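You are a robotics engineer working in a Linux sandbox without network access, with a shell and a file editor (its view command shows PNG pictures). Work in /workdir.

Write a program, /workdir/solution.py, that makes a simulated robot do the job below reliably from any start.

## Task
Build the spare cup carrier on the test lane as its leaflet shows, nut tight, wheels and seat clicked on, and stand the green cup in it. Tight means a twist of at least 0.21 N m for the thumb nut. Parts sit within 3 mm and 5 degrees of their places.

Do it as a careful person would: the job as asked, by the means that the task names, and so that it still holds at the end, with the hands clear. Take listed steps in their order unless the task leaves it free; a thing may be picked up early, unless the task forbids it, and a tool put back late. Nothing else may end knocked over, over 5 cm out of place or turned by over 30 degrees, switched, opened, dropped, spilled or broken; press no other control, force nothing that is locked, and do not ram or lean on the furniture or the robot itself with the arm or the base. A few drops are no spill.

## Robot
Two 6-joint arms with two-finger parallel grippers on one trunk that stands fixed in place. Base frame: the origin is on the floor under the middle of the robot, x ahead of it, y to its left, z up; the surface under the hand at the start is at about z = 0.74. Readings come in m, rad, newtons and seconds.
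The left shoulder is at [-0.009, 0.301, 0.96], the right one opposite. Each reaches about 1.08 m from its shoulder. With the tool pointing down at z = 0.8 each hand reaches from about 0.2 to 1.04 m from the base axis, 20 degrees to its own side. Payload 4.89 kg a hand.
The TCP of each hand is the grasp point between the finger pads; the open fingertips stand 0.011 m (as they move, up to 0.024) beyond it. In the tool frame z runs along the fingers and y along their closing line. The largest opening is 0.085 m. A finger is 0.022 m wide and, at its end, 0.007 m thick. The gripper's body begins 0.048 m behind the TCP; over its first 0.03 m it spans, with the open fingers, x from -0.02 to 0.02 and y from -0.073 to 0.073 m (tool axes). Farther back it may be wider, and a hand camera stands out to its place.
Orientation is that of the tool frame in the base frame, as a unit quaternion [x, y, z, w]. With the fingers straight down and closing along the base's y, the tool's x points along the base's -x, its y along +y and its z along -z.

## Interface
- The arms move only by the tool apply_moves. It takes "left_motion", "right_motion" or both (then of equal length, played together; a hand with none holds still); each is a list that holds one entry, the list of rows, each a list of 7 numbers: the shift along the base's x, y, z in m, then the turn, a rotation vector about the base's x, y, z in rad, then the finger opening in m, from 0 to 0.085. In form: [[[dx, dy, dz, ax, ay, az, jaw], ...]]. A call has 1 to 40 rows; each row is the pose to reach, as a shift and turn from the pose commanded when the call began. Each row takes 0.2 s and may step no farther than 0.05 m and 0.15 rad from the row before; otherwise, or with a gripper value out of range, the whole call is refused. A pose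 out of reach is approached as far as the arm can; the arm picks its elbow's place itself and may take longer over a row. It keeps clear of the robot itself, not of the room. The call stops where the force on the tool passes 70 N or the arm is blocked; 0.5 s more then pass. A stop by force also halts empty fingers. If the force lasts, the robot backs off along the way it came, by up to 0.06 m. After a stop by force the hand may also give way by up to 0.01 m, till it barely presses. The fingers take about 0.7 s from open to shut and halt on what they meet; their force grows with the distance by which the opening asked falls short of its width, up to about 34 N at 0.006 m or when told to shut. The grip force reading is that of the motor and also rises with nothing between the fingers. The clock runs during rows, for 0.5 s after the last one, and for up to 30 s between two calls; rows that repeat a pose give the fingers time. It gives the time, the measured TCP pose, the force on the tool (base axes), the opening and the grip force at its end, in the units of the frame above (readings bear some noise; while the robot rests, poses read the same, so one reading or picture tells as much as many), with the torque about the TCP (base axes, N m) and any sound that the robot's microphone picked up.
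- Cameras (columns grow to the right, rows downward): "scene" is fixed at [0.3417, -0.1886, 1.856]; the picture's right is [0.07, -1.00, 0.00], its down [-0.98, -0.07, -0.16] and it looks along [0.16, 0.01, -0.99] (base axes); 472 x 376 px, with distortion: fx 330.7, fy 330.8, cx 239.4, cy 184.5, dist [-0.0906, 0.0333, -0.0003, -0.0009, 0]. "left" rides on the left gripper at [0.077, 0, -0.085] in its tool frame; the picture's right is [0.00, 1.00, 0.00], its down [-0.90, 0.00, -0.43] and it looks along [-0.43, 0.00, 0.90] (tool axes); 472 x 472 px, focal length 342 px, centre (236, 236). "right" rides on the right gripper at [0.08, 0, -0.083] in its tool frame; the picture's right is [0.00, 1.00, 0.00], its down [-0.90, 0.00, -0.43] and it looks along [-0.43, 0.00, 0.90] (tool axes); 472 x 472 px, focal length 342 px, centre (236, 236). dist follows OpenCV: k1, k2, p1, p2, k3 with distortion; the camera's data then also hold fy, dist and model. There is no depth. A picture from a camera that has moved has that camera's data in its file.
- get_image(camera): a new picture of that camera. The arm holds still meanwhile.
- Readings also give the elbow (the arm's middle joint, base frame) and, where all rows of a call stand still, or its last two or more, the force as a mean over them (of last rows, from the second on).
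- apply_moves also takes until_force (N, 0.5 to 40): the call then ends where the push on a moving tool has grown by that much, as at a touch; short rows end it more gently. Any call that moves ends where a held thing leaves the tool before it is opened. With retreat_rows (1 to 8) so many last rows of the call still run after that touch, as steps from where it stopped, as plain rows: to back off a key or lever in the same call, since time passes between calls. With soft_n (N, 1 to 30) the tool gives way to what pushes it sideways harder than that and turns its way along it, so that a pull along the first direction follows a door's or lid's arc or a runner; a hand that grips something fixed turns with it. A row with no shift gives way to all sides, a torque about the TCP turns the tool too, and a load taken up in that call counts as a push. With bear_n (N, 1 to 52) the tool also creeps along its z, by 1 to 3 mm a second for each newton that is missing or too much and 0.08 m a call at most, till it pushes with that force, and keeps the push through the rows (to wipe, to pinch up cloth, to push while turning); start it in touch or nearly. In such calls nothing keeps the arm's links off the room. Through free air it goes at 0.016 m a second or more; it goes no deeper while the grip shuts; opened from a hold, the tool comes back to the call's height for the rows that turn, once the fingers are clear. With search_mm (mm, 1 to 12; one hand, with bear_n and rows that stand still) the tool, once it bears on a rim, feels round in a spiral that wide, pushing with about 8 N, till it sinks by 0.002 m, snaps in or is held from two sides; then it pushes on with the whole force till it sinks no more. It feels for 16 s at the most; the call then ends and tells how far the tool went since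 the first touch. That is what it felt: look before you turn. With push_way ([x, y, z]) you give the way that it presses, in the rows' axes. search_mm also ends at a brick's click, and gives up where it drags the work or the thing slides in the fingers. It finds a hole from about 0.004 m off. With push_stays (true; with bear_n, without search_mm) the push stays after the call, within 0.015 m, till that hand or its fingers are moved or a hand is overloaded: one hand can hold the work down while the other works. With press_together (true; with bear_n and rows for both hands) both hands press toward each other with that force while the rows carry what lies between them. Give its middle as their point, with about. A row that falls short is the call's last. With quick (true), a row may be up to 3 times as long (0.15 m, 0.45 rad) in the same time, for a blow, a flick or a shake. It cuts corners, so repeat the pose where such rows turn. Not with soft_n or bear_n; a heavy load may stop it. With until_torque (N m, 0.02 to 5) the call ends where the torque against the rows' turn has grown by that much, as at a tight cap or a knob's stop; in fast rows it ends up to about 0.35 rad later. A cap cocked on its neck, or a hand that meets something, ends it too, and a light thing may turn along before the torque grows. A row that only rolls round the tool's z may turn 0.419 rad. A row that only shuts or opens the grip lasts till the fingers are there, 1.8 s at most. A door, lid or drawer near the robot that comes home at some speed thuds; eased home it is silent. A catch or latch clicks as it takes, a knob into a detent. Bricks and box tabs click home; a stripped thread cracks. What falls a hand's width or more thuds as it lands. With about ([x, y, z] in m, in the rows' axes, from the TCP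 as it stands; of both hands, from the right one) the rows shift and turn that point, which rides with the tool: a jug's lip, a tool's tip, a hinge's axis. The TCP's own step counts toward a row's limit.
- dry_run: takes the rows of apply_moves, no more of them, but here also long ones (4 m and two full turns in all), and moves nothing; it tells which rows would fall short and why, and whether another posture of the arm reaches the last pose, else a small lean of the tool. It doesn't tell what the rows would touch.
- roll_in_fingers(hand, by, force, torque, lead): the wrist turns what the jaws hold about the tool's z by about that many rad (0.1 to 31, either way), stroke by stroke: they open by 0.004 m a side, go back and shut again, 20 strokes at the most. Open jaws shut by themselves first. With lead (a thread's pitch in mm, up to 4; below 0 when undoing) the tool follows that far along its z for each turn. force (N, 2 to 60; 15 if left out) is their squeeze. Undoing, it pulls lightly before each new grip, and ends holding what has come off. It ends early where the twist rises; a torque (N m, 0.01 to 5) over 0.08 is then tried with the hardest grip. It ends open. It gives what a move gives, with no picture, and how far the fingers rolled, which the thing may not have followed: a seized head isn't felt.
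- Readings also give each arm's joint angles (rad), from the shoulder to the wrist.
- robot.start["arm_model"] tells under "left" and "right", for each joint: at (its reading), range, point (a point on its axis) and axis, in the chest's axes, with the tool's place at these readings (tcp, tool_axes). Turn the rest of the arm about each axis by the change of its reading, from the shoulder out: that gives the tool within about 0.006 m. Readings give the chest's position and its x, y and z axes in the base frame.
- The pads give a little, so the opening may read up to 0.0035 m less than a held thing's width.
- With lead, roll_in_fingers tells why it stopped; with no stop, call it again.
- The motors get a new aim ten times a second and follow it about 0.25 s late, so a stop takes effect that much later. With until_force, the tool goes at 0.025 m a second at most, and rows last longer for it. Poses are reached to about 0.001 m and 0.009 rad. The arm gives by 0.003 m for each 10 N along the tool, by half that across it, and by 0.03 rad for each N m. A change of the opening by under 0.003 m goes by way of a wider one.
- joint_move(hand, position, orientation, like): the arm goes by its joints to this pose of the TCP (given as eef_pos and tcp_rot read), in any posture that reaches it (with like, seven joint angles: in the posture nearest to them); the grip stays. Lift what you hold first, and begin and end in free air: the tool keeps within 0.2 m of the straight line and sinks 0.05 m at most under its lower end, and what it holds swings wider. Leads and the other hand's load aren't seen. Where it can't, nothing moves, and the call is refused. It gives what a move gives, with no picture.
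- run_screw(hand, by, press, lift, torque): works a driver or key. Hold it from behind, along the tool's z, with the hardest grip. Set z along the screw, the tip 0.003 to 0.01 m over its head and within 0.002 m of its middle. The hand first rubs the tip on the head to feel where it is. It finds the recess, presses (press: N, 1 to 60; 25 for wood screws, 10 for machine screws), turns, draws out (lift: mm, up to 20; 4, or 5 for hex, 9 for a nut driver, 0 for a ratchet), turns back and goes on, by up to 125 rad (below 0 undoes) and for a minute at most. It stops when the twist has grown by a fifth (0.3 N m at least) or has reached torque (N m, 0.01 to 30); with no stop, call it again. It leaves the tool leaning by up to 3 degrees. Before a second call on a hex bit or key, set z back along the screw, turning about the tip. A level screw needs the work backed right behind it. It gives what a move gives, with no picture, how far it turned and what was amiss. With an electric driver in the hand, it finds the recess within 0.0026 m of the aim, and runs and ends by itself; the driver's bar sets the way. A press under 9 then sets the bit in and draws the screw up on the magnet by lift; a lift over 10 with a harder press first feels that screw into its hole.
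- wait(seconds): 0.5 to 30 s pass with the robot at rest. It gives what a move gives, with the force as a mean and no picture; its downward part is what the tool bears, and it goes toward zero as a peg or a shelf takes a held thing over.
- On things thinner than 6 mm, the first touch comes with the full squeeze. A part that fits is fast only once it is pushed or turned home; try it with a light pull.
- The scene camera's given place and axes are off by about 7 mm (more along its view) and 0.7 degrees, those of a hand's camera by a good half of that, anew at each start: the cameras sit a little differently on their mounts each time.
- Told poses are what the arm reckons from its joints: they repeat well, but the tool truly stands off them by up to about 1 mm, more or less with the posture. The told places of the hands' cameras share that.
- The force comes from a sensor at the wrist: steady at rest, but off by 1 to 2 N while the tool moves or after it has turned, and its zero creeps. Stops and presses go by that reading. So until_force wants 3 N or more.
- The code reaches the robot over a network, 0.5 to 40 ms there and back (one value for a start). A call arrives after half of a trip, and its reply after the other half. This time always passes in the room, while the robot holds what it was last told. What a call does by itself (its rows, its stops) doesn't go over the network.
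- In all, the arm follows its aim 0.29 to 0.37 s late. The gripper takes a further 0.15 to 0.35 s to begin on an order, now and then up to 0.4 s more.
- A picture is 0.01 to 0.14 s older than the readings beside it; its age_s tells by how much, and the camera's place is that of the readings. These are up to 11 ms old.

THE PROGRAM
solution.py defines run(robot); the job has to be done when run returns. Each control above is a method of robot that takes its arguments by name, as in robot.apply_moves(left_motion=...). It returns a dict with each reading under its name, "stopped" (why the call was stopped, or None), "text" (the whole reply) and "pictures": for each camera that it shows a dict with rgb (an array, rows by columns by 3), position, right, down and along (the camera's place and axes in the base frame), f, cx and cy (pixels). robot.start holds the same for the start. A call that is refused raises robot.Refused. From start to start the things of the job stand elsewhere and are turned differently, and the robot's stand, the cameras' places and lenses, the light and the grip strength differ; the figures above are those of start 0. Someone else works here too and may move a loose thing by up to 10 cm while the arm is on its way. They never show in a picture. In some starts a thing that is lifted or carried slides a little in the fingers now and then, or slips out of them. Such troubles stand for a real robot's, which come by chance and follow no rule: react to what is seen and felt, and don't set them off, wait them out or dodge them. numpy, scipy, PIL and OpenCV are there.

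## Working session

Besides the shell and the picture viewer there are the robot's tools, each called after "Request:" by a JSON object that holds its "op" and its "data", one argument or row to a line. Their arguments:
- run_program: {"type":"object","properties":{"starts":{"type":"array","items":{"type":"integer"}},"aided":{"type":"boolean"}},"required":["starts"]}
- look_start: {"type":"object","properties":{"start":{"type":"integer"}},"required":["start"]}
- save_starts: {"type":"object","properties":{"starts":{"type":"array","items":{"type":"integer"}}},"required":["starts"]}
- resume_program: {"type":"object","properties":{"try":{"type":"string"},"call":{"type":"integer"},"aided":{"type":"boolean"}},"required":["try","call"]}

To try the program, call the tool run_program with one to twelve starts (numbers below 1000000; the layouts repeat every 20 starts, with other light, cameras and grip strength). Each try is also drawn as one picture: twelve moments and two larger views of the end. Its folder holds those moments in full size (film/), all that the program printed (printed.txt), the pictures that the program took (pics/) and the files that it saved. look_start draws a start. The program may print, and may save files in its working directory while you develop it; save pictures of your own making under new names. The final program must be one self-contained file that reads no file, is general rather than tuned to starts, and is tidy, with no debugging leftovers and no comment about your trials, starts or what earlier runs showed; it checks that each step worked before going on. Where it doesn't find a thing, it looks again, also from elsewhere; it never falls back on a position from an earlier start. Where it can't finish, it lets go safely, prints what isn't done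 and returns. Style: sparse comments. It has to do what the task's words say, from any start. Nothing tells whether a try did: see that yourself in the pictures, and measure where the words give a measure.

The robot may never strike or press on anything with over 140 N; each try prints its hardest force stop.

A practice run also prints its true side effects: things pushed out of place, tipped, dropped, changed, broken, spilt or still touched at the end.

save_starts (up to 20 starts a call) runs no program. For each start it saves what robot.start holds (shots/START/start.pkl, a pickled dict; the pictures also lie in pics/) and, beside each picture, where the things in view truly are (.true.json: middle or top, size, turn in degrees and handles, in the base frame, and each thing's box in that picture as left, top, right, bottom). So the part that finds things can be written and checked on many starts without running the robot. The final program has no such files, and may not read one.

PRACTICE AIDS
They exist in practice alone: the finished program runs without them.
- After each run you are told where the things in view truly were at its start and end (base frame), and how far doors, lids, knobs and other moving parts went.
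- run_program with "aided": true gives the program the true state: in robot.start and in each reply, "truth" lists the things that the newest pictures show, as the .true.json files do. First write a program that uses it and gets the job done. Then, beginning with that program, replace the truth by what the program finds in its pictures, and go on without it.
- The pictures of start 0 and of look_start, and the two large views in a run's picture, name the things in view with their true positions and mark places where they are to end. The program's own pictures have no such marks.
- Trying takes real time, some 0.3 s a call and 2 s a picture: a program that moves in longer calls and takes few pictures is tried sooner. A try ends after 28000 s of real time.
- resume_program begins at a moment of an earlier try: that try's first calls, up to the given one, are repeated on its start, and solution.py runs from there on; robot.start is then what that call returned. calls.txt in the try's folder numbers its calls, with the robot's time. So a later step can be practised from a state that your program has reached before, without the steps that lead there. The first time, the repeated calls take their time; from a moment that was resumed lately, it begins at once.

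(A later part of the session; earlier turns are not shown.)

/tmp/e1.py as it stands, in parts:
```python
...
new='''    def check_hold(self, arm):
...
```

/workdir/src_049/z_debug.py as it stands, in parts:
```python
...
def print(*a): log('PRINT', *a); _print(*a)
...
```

Request:
{"op": "run_program", "data": {
  "starts": [98,99,100,101,102,103]
}}

```text
start 98: the program ran to its end; ended at 932 s after 435 calls; force stops 0; side effects: none; picture: runs/052_start98/film.png
truly, at the start (base frame, m): belt clamp middle [0.551, -0.508, 0.761], turned 141.0 degrees; carrier sled middle [0.538, 0.195, 0.761], turned 77.0 degrees; drum seal middle [0.76, -0.032, 0.752], turned -80.0 degrees; carrier drum middle [0.724, 0.185, 0.759], turned -57.0 degrees; ballast weight middle [0.47, -0.441, 0.751], turned -12.0 degrees; sensor slug middle [0.68, -0.419, 0.753], turned 133.0 degrees; ballast weight middle [0.609, -0.285, 0.751], turned 119.0 degrees; sensor slug middle [0.751, -0.392, 0.753], turned -146.0 degrees; test cup middle [0.785, -0.469, 0.793], turned -100.0 degrees; guide wheel middle [0.728, -0.337, 0.747], turned 87.0 degrees; guide wheel middle [0.577, -0.388, 0.747], turned -131.0 degrees; guide wheel middle [0.452, -0.201, 0.747], turned -52.0 degrees; guide wheel middle [0.377, -0.177, 0.747], turned 142.0 degrees; thumb nut middle [0.668, -0.354, 0.747], turned 125.0 degrees; cup seat middle [0.759, -0.216, 0.754], turned 99.0 degrees; seal rest middle [0.76, -0.032, 0.745], turned -80.0 degrees
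truly, at the end (base frame, m): carrier sled middle [0.633, -0.089, 0.785], turned 89.0 degrees; drum seal middle [0.633, -0.089, 0.774], turned 35.0 degrees; carrier drum middle [0.633, -0.089, 0.795], turned -90.0 degrees; ballast weight middle [0.634, -0.123, 0.791], turned 134.0 degrees; test cup middle [0.633, -0.09, 0.872], turned -69.0 degrees; guide wheel middle [0.682, -0.15, 0.779], turned 101.0 degrees; guide wheel middle [0.582, -0.149, 0.779], turned -112.0 degrees; guide wheel middle [0.684, -0.03, 0.779], turned -46.0 degrees; guide wheel middle [0.584, -0.029, 0.779], turned 149.0 degrees; cup seat middle [0.633, -0.089, 0.823], turned 114.0 degrees; orange valve cap middle [0.562, 0.42, 0.756], turned 90.0 degrees; yellow valve cap middle [0.562, 0.48, 0.756], turned 90.0 degrees; red valve cap middle [0.562, 0.54, 0.756], turned 90.0 degrees
the carrier is built and the cup stands in it

start 99: the program ran to its end; ended at 1076 s after 505 calls; force stops 0; side effects: none; picture: runs/052_start99/film.png
truly, at the start (base frame, m): belt clamp middle [0.647, -0.382, 0.761], turned -179.0 degrees; carrier sled middle [0.626, 0.059, 0.761], turned 7.0 degrees; drum seal middle [0.781, -0.059, 0.752], turned -90.0 degrees; carrier drum middle [0.727, 0.207, 0.759], turned 178.0 degrees; ballast weight middle [0.543, -0.17, 0.751], turned -171.0 degrees; sensor slug middle [0.498, -0.179, 0.753], turned -96.0 degrees; ballast weight middle [0.529, -0.378, 0.751], turned -11.0 degrees; sensor slug middle [0.41, -0.442, 0.753], turned 52.0 degrees; test cup middle [0.738, -0.525, 0.793], turned 45.0 degrees; guide wheel middle [0.603, -0.431, 0.747], turned 45.0 degrees; guide wheel middle [0.806, -0.414, 0.747], turned 74.0 degrees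; guide wheel middle [0.555, -0.457, 0.747], turned -82.0 degrees; guide wheel middle [0.534, -0.563, 0.747], turned -148.0 degrees; thumb nut middle [0.534, -0.3, 0.747], turned -54.0 degrees; cup seat middle [0.765, -0.246, 0.754], turned 85.0 degrees; seal rest middle [0.781, -0.059, 0.745], turned -90.0 degrees
truly, at the end (base frame, m): belt clamp middle [0.632, -0.14, 0.775], turned -90.0 degrees; carrier sled middle [0.632, -0.139, 0.785], turned -89.0 degrees; carrier drum middle [0.632, -0.139, 0.795], turned 91.0 degrees; ballast weight middle [0.632, -0.173, 0.791], turned -84.0 degrees; sensor slug middle [0.595, -0.139, 0.793], turned -88.0 degrees; ballast weight middle [0.632, -0.107, 0.791], turned -169.0 degrees; test cup middle [0.633, -0.14, 0.872], turned 82.0 degrees; guide wheel middle [0.683, -0.198, 0.779], turned 68.0 degrees; guide wheel middle [0.682, -0.078, 0.779], turned 105.0 degrees; guide wheel middle [0.583, -0.199, 0.779], turned -37.0 degrees; guide wheel middle [0.582, -0.079, 0.779], turned -96.0 degrees; thumb nut middle [0.632, -0.139, 0.801], turned -54.0 degrees; cup seat middle [0.632, -0.139, 0.823], turned 91.0 degrees; orange valve cap middle [0.562, 0.37, 0.756], turned 90.0 degrees; yellow valve cap middle [0.562, 0.43, 0.756], turned 90.0 degrees; red valve cap middle [0.562, 0.49, 0.756], turned 90.0 degrees
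the right arm did not get through (stopped in row 10 (right hand): the held thing left the tool; the commanded pose is now the measured one)
the clamp is not where it was seen
the right arm did not get through (stopped in row 18 (right hand): the held thing left the tool; the commanded pose is now the measured one)
the carrier is built and the cup stands in it

start 100: the program ran to its end; ended at 940 s after 455 calls; force stops 0; side effects: none; picture: runs/052_start100/film.png
truly, at the start (base frame, m): belt clamp middle [0.518, -0.436, 0.761], turned 54.0 degrees; carrier sled middle [0.383, 0.128, 0.761], turned -124.0 degrees; drum seal middle [0.723, -0.013, 0.752], turned -83.0 degrees; carrier drum middle [0.74, 0.245, 0.759], turned -139.0 degrees; ballast weight middle [0.496, -0.137, 0.751], turned -125.0 degrees; sensor slug middle [0.595, -0.409, 0.753], turned 137.0 degrees; ballast weight middle [0.43, -0.435, 0.751], turned 8.0 degrees; sensor slug middle [0.359, -0.475, 0.753], turned 48.0 degrees; test cup middle [0.704, -0.361, 0.793], turned 147.0 degrees; guide wheel middle [0.866, -0.394, 0.747], turned -52.0 degrees; guide wheel middle [0.392, -0.042, 0.747], turned 163.0 degrees; guide wheel middle [0.713, -0.475, 0.747], turned 23.0 degrees; guide wheel middle [0.819, -0.353, 0.747], turned -7.0 degrees; thumb nut middle [0.445, -0.27, 0.747], turned 50.0 degrees; cup seat middle [0.712, -0.187, 0.754], turned 93.0 degrees; seal rest middle [0.723, -0.013, 0.745], turned -83.0 degrees
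truly, at the end (base frame, m): belt clamp middle [0.582, -0.09, 0.775], turned 90.0 degrees; carrier sled middle [0.582, -0.09, 0.785], turned -90.0 degrees; carrier drum middle [0.582, -0.09, 0.795], turned -90.0 degrees; ballast weight middle [0.582, -0.123, 0.791], turned -132.0 degrees; sensor slug middle [0.621, -0.09, 0.793], turned 151.0 degrees; ballast weight middle [0.582, -0.057, 0.791], turned 53.0 degrees; test cup middle [0.582, -0.089, 0.872], turned 180.0 degrees; guide wheel middle [0.633, -0.03, 0.779], turned -23.0 degrees; guide wheel middle [0.533, -0.03, 0.779], turned 156.0 degrees; guide wheel middle [0.632, -0.15, 0.779], turned -29.0 degrees; guide wheel middle [0.532, -0.15, 0.779], turned 15.0 degrees; thumb nut middle [0.582, -0.09, 0.801], turned 41.0 degrees; cup seat middle [0.582, -0.09, 0.823], turned 107.0 degrees; orange valve cap middle [0.512, 0.42, 0.756], turned 90.0 degrees; pilot lens middle [0.607, 0.42, 0.751], turned 90.0 degrees
the weight is not where it was seen
the carrier is built and the cup stands in it

start 101: the program ran to its end; ended at 973 s after 487 calls; force stops 0; side effects: none; picture: runs/052_start101/film.png
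truly, at the start (base frame, m): belt clamp middle [0.422, -0.422, 0.761], turned -164.0 degrees; carrier sled middle [0.63, 0.077, 0.761], turned 51.0 degrees; drum seal middle [0.808, -0.09, 0.752], turned -88.0 degrees; carrier drum middle [0.868, 0.167, 0.759], turned 1.0 degrees; ballast weight middle [0.583, -0.361, 0.751], turned -28.0 degrees; sensor slug middle [0.588, -0.538, 0.753], turned -20.0 degrees; ballast weight middle [0.982, -0.435, 0.751], turned 115.0 degrees; sensor slug middle [0.52, -0.337, 0.753], turned -76.0 degrees; test cup middle [0.885, -0.434, 0.793], turned -99.0 degrees; guide wheel middle [0.525, -0.147, 0.747], turned -72.0 degrees; guide wheel middle [0.766, -0.406, 0.747], turned -107.0 degrees; guide wheel middle [0.606, -0.295, 0.747], turned -139.0 degrees; guide wheel middle [0.836, -0.541, 0.747], turned -165.0 degrees; thumb nut middle [0.663, -0.498, 0.747], turned -59.0 degrees; cup seat middle [0.822, -0.245, 0.754], turned 90.0 degrees; seal rest middle [0.808, -0.09, 0.745], turned -88.0 degrees
truly, at the end (base frame, m): belt clamp middle [0.682, -0.14, 0.775], turned -90.0 degrees; carrier sled middle [0.682, -0.141, 0.785], turned 90.0 degrees; carrier drum middle [0.682, -0.141, 0.795], turned -90.0 degrees; test cup middle [0.682, -0.142, 0.872], turned -79.0 degrees; guide wheel middle [0.632, -0.201, 0.779], turned -79.0 degrees; guide wheel middle [0.732, -0.081, 0.779], turned -77.0 degrees; guide wheel middle [0.732, -0.201, 0.779], turned -131.0 degrees; guide wheel middle [0.632, -0.081, 0.779], turned 76.0 degrees; cup seat middle [0.682, -0.141, 0.823], turned 99.0 degrees; orange valve cap middle [0.612, 0.37, 0.756], turned 90.0 degrees; yellow valve cap middle [0.612, 0.43, 0.756], turned 90.0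 degrees
the nut is not where it was seen
the carrier is built and the cup stands in it

start 102: the program ran to its end; ended at 895 s after 449 calls; force stops 0; side effects: none; picture: runs/052_start102/film.png
truly, at the start (base frame, m): belt clamp middle [0.751, -0.303, 0.761], turned 93.0 degrees; carrier sled middle [0.769, 0.156, 0.761], turned -40.0 degrees; drum seal middle [0.964, -0.092, 0.752], turned -113.0 degrees; carrier drum middle [0.941, 0.143, 0.759], turned 88.0 degrees; ballast weight middle [0.703, -0.344, 0.751], turned -166.0 degrees; sensor slug middle [0.633, -0.182, 0.753], turned 86.0 degrees; ballast weight middle [0.853, -0.423, 0.751], turned -28.0 degrees; sensor slug middle [0.748, -0.08, 0.753], turned 76.0 degrees; test cup middle [1.035, -0.445, 0.793], turned -52.0 degrees; guide wheel middle [0.697, -0.441, 0.747], turned -20.0 degrees; guide wheel middle [0.66, -0.119, 0.747], turned 52.0 degrees; guide wheel middle [0.745, -0.039, 0.747], turned -52.0 degrees; guide wheel middle [0.692, -0.167, 0.747], turned -29.0 degrees; thumb nut middle [0.895, -0.493, 0.747], turned 177.0 degrees; cup seat middle [0.929, -0.265, 0.754], turned 120.0 degrees
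truly, at the end (base frame, m): belt clamp middle [0.832, -0.09, 0.775], turned 89.0 degrees; carrier sled middle [0.833, -0.09, 0.785], turned -91.0 degrees; carrier drum middle [0.833, -0.09, 0.795], turned 89.0 degrees; sensor slug middle [0.795, -0.09, 0.793], turned -74.0 degrees; test cup middle [0.834, -0.092, 0.872], turned -30.0 degrees; guide wheel middle [0.883, -0.031, 0.779], turned 8.0 degrees; guide wheel middle [0.782, -0.149, 0.779], turned 44.0 degrees; guide wheel middle [0.783, -0.029, 0.779], turned -54.0 degrees; guide wheel middle [0.882, -0.151, 0.779], turned -31.0 degrees; cup seat middle [0.833, -0.09, 0.823], turned 136.0 degrees
the right arm did not get through (stopped in row 4 (right hand): the force on the tool changed by as much as was asked; the commanded pose now lies on the row's line, as far along as the tool got)
the carrier is built and the cup stands in it

start 103: the program ran to its end; ended at 887 s after 423 calls; force stops 0; side effects: none; picture: runs/052_start103/film.png
truly, at the start (base frame, m): belt clamp middle [0.479, -0.467, 0.761], turned -6.0 degrees; carrier sled middle [0.566, 0.181, 0.761], turned -172.0 degrees; drum seal middle [0.809, 0.033, 0.752], turned -120.0 degrees; carrier drum middle [0.767, 0.203, 0.759], turned -176.0 degrees; ballast weight middle [0.571, 0.025, 0.751], turned -25.0 degrees; sensor slug middle [0.91, -0.436, 0.753], turned -151.0 degrees; ballast weight middle [0.618, -0.426, 0.751], turned -49.0 degrees; sensor slug middle [0.573, -0.584, 0.753], turned 37.0 degrees; test cup middle [0.565, -0.276, 0.793], turned 53.0 degrees; guide wheel middle [0.821, -0.558, 0.747], turned -132.0 degrees; guide wheel middle [0.693, -0.407, 0.747], turned -83.0 degrees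; guide wheel middle [0.669, -0.362, 0.747], turned 171.0 degrees; guide wheel middle [0.713, -0.548, 0.747], turned 84.0 degrees; thumb nut middle [0.555, -0.157, 0.747], turned 179.0 degrees; cup seat middle [0.8, -0.29, 0.754], turned 102.0 degrees; seal rest middle [0.809, 0.033, 0.745], turned -120.0 degrees
truly, at the end (base frame, m): belt clamp middle [0.682, -0.14, 0.775], turned 90.0 degrees; carrier sled middle [0.682, -0.141, 0.785], turned 90.0 degrees; carrier drum middle [0.682, -0.141, 0.795], turned 89.0 degrees; ballast weight middle [0.682, -0.174, 0.791], turned -39.0 degrees; ballast weight middle [0.683, -0.108, 0.791], turned -19.0 degrees; test cup middle [0.681, -0.141, 0.872], turned 59.0 degrees; guide wheel middle [0.632, -0.081, 0.779], turned -154.0 degrees; guide wheel middle [0.632, -0.201, 0.779], turned -68.0 degrees; guide wheel middle [0.732, -0.201, 0.779], turned -173.0 degrees; guide wheel middle [0.732, -0.081, 0.779], turned 122.0 degrees; thumb nut middle [0.682, -0.141, 0.801], turned 164.0 degrees; cup seat middle [0.682, -0.141, 0.823], turned 117.0 degrees; orange valve cap middle [0.612, 0.37, 0.756], turned 90.0 degrees; yellow valve cap middle [0.612, 0.43, 0.756], turned 90.0 degrees; red valve cap middle [0.612, 0.49, 0.756], turned 90.0 degrees
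the carrier is built and the cup stands in it
```

Request:
{"op": "run_program", "data": {
  "starts": [105,106,107]
}}

```text
start 105: the program ran to its end; ended at 913 s after 430 calls; force stops 0; side effects: none; picture: runs/053_start105/film.png
truly, at the start (base frame, m): belt clamp middle [0.465, -0.449, 0.761], turned 118.0 degrees; carrier sled middle [0.55, 0.199, 0.761], turned -16.0 degrees; drum seal middle [0.771, 0.034, 0.752], turned -79.0 degrees; carrier drum middle [0.763, 0.298, 0.759], turned -77.0 degrees; ballast weight middle [0.733, -0.115, 0.751], turned 78.0 degrees; sensor slug middle [0.554, -0.526, 0.753], turned 118.0 degrees; ballast weight middle [0.49, -0.054, 0.751], turned -72.0 degrees; sensor slug middle [0.842, -0.343, 0.753], turned 18.0 degrees; test cup middle [0.745, -0.473, 0.793], turned -64.0 degrees; guide wheel middle [0.457, -0.138, 0.747], turned -85.0 degrees; guide wheel middle [0.574, -0.452, 0.747], turned -3.0 degrees; guide wheel middle [0.513, -0.223, 0.747], turned 6.0 degrees; guide wheel middle [0.719, -0.183, 0.747], turned -122.0 degrees; thumb nut middle [0.57, -0.332, 0.747], turned -177.0 degrees; cup seat middle [0.707, -0.298, 0.754], turned 90.0 degrees; seal rest middle [0.771, 0.034, 0.745], turned -79.0 degrees
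truly, at the end (base frame, m): belt clamp middle [0.633, -0.09, 0.775], turned 90.0 degrees; carrier sled middle [0.632, -0.091, 0.785], turned -90.0 degrees; carrier drum middle [0.632, -0.09, 0.795], turned -89.0 degrees; ballast weight middle [0.632, -0.056, 0.791], turned 25.0 degrees; test cup middle [0.631, -0.091, 0.872], turned -25.0 degrees; guide wheel middle [0.582, -0.031, 0.779], turned -79.0 degrees; guide wheel middle [0.683, -0.15, 0.779], turned 27.0 degrees; guide wheel middle [0.682, -0.03, 0.779], turned 21.0 degrees; guide wheel middle [0.583, -0.151, 0.779], turned -114.0 degrees; cup seat middle [0.632, -0.09, 0.823], turned 114.0 degrees; orange valve cap middle [0.562, 0.42, 0.756], turned 90.0 degrees; yellow valve cap middle [0.562, 0.48, 0.756], turned 90.0 degrees; red valve cap middle [0.562, 0.54, 0.756], turned 90.0 degrees
the carrier is built and the cup stands in it

start 106: the program ran to its end; ended at 978 s after 494 calls; force stops 0; side effects: none; picture: runs/053_start106/film.png
truly, at the start (base frame, m): belt clamp middle [0.613, -0.416, 0.761], turned -167.0 degrees; carrier sled middle [0.416, 0.166, 0.761], turned 168.0 degrees; drum seal middle [0.712, 0.009, 0.752], turned -82.0 degrees; carrier drum middle [0.726, 0.214, 0.759], turned -173.0 degrees; ballast weight middle [0.753, -0.315, 0.751], turned -70.0 degrees; sensor slug middle [0.646, -0.501, 0.753], turned 158.0 degrees; ballast weight middle [0.337, -0.364, 0.751], turned -73.0 degrees; sensor slug middle [0.458, -0.188, 0.753], turned 140.0 degrees; test cup middle [0.551, -0.51, 0.793], turned 15.0 degrees; guide wheel middle [0.611, -0.325, 0.747], turned -100.0 degrees; guide wheel middle [0.44, -0.324, 0.747], turned -18.0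 degrees; guide wheel middle [0.726, -0.452, 0.747], turned 102.0 degrees; guide wheel middle [0.51, -0.323, 0.747], turned -102.0 degrees; thumb nut middle [0.553, -0.269, 0.747], turned -71.0 degrees; cup seat middle [0.712, -0.185, 0.754], turned 85.0 degrees; seal rest middle [0.712, 0.009, 0.745], turned -82.0 degrees
truly, at the end (base frame, m): belt clamp middle [0.582, -0.09, 0.775], turned -90.0 degrees; carrier sled middle [0.581, -0.09, 0.785], turned 91.0 degrees; carrier drum middle [0.581, -0.09, 0.795], turned 90.0 degrees; test cup middle [0.58, -0.091, 0.872], turned 50.0 degrees; guide wheel middle [0.531, -0.031, 0.779], turned -71.0 degrees; guide wheel middle [0.631, -0.03, 0.779], turned 12.0 degrees; guide wheel middle [0.632, -0.15, 0.779], turned 133.0 degrees; guide wheel middle [0.532, -0.151, 0.779], turned -79.0 degrees; thumb nut middle [0.581, -0.09, 0.801], turned -72.0 degrees; cup seat middle [0.581, -0.09, 0.823], turned 101.0 degrees; orange valve cap middle [0.512, 0.42, 0.756], turned 90.0 degrees; yellow valve cap middle [0.512, 0.48, 0.756], turned 90.0 degrees; pilot lens middle [0.607, 0.42, 0.751], turned 90.0 degrees; diffuser middle [0.607, 0.49, 0.753], turned 90.0 degrees
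the right arm did not get through (stopped in row 9 (right hand): the held thing left the tool; the commanded pose is now the measured one)
the right arm did not get through (stopped in row 11 (right hand): the held thing left the tool; the commanded pose is now the measured one)
the carrier is built and the cup stands in it

start 107: the program ran to its end; ended at 868 s after 434 calls; force stops 0; side effects: none; picture: runs/053_start107/film.png
truly, at the start (base frame, m): belt clamp middle [0.944, -0.385, 0.761], turned -170.0 degrees; carrier sled middle [0.705, 0.18, 0.761], turned -144.0 degrees; drum seal middle [0.874, -0.002, 0.752], turned -90.0 degrees; carrier drum middle [0.943, 0.259, 0.759], turned 177.0 degrees; ballast weight middle [0.842, -0.276, 0.751], turned -138.0 degrees; sensor slug middle [0.592, -0.131, 0.753], turned -22.0 degrees; ballast weight middle [0.666, -0.225, 0.751], turned 126.0 degrees; sensor slug middle [0.925, -0.325, 0.753], turned 73.0 degrees; test cup middle [0.889, -0.47, 0.793], turned -84.0 degrees; guide wheel middle [0.535, -0.13, 0.747], turned -123.0 degrees; guide wheel middle [0.51, -0.251, 0.747], turned 38.0 degrees; guide wheel middle [0.619, -0.317, 0.747], turned -70.0 degrees; guide wheel middle [0.666, -0.3, 0.747], turned -85.0 degrees; thumb nut middle [0.674, -0.515, 0.747], turned 76.0 degrees; cup seat middle [0.867, -0.175, 0.754], turned 86.0 degrees; orange valve cap middle [0.662, 0.42, 0.756], turned 90.0 degrees
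truly, at the end (base frame, m): belt clamp middle [0.732, -0.089, 0.775], turned -90.0 degrees; carrier sled middle [0.732, -0.089, 0.785], turned -90.0 degrees; drum seal middle [0.731, -0.089, 0.774], turned -102.0 degrees; carrier drum middle [0.732, -0.089, 0.795], turned 90.0 degrees; ballast weight middle [0.731, -0.056, 0.791], turned -123.0 degrees; sensor slug middle [0.695, -0.089, 0.793], turned -23.0 degrees; ballast weight middle [0.731, -0.122, 0.791], turned 133.0 degrees; test cup middle [0.733, -0.088, 0.872], turned -55.0 degrees; guide wheel middle [0.782, -0.149, 0.779], turned -130.0 degrees; guide wheel middle [0.682, -0.149, 0.779], turned 46.0 degrees; guide wheel middle [0.782, -0.029, 0.779], turned -49.0 degrees; guide wheel middle [0.682, -0.029, 0.779], turned -63.0 degrees; cup seat middle [0.732, -0.089, 0.823], turned 95.0 degrees
the carrier is built and the cup stands in it
```

```bash
cd /workdir; cmp solution.py final_051.py && cmp solution.py runs/053_start107/solution.py && echo identical; grep -nE "open\(|pickle|truth|debug|import " solution.py; cat runs/05[1-3]_*/printed.txt | grep -c "left the tool"; grep -lE "left the tool" runs/05[1-3]_*/printed.txt; for d in runs/05[1-3]_*; do echo -n "$d $(grep -c roll_in $d/calls.txt); "; done; python - <<'E'
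from PIL import Image
import glob
fs=sorted(glob.glob('/workdir/runs/05[1-3]_*/film.png'))
W,H=380,300
S=Image.new('RGB',(W*4,H*3))
for i,f in enumerate(fs):
    S.paste(Image.open(f).convert('RGB').crop((960+20,400,1280-20,600)).resize((W,H),Image.LANCZOS),(i%4*W,i//4*H))
S.save('/workdir/m1.png'); print([f.split('/')[-2] for f in fs])
E
```

```text
identical
2:import contextlib
3:import copy
4:import functools
5:import heapq
6:import itertools
8:import cv2
9:import numpy as np
10:from scipy import ndimage
11:from scipy.optimize import least_squares
12:from scipy.spatial.transform import Rotation
5
runs/051_start93/printed.txt
runs/052_start99/printed.txt
runs/053_start106/printed.txt
runs/051_start93 5; runs/051_start97 3; runs/052_start100 3; runs/052_start101 3; runs/052_start102 3; runs/052_start103 3; runs/052_start98 3; runs/052_start99 3; runs/053_start105 3; runs/053_start106 3; runs/053_start107 3; ['051_start93', '051_start97', '052_start100', '052_start101', '052_start102', '052_start103', '052_start98', '052_start99', '053_start105', '053_start106', '053_start107']
```

View /workdir/m1.png

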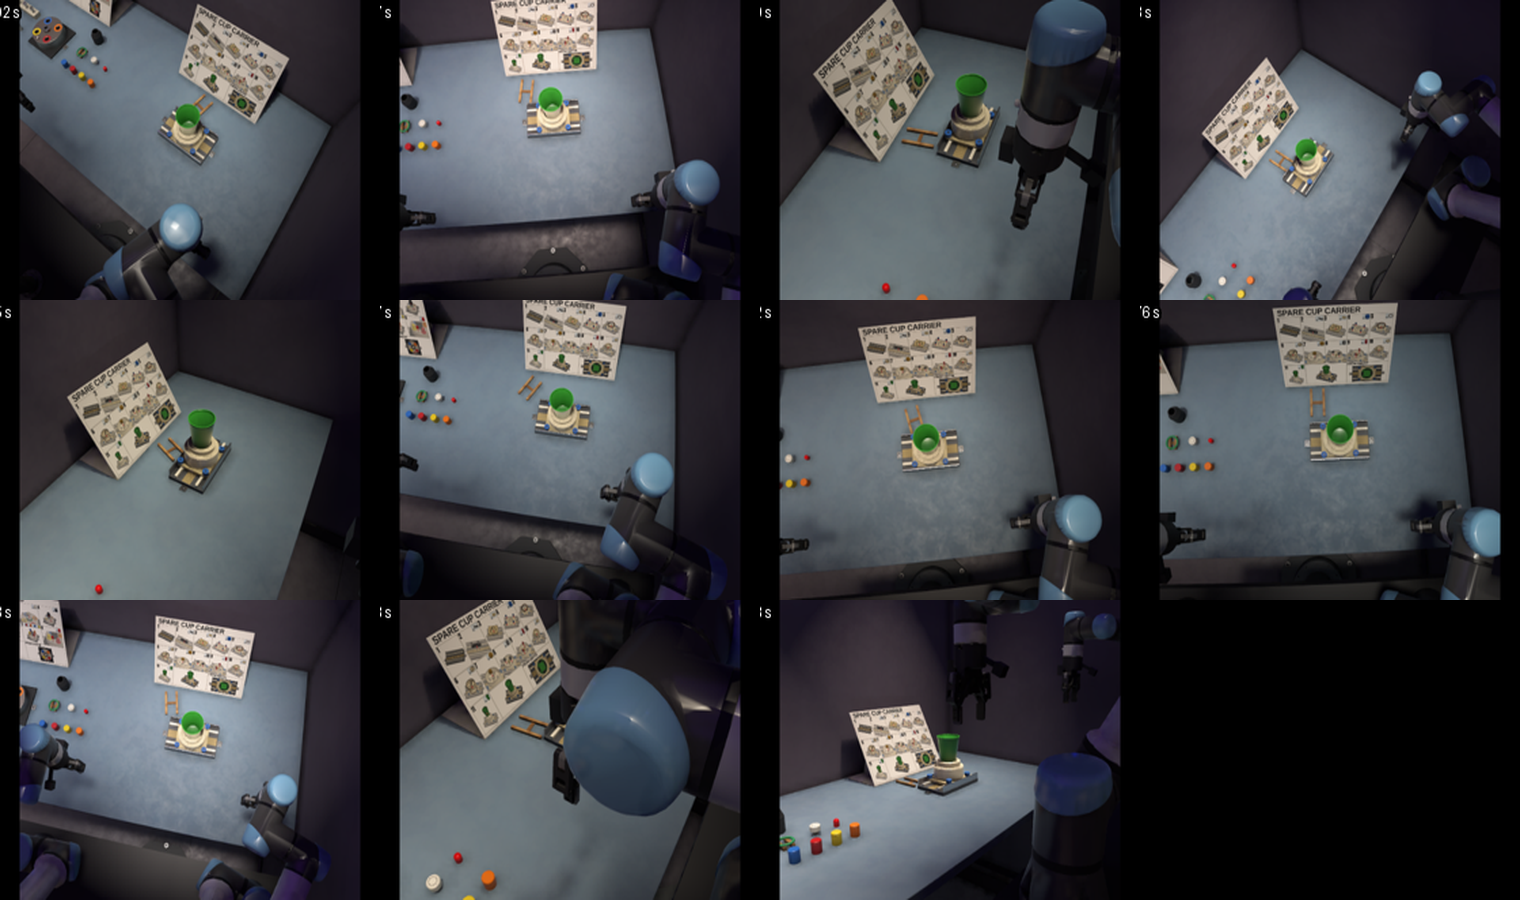

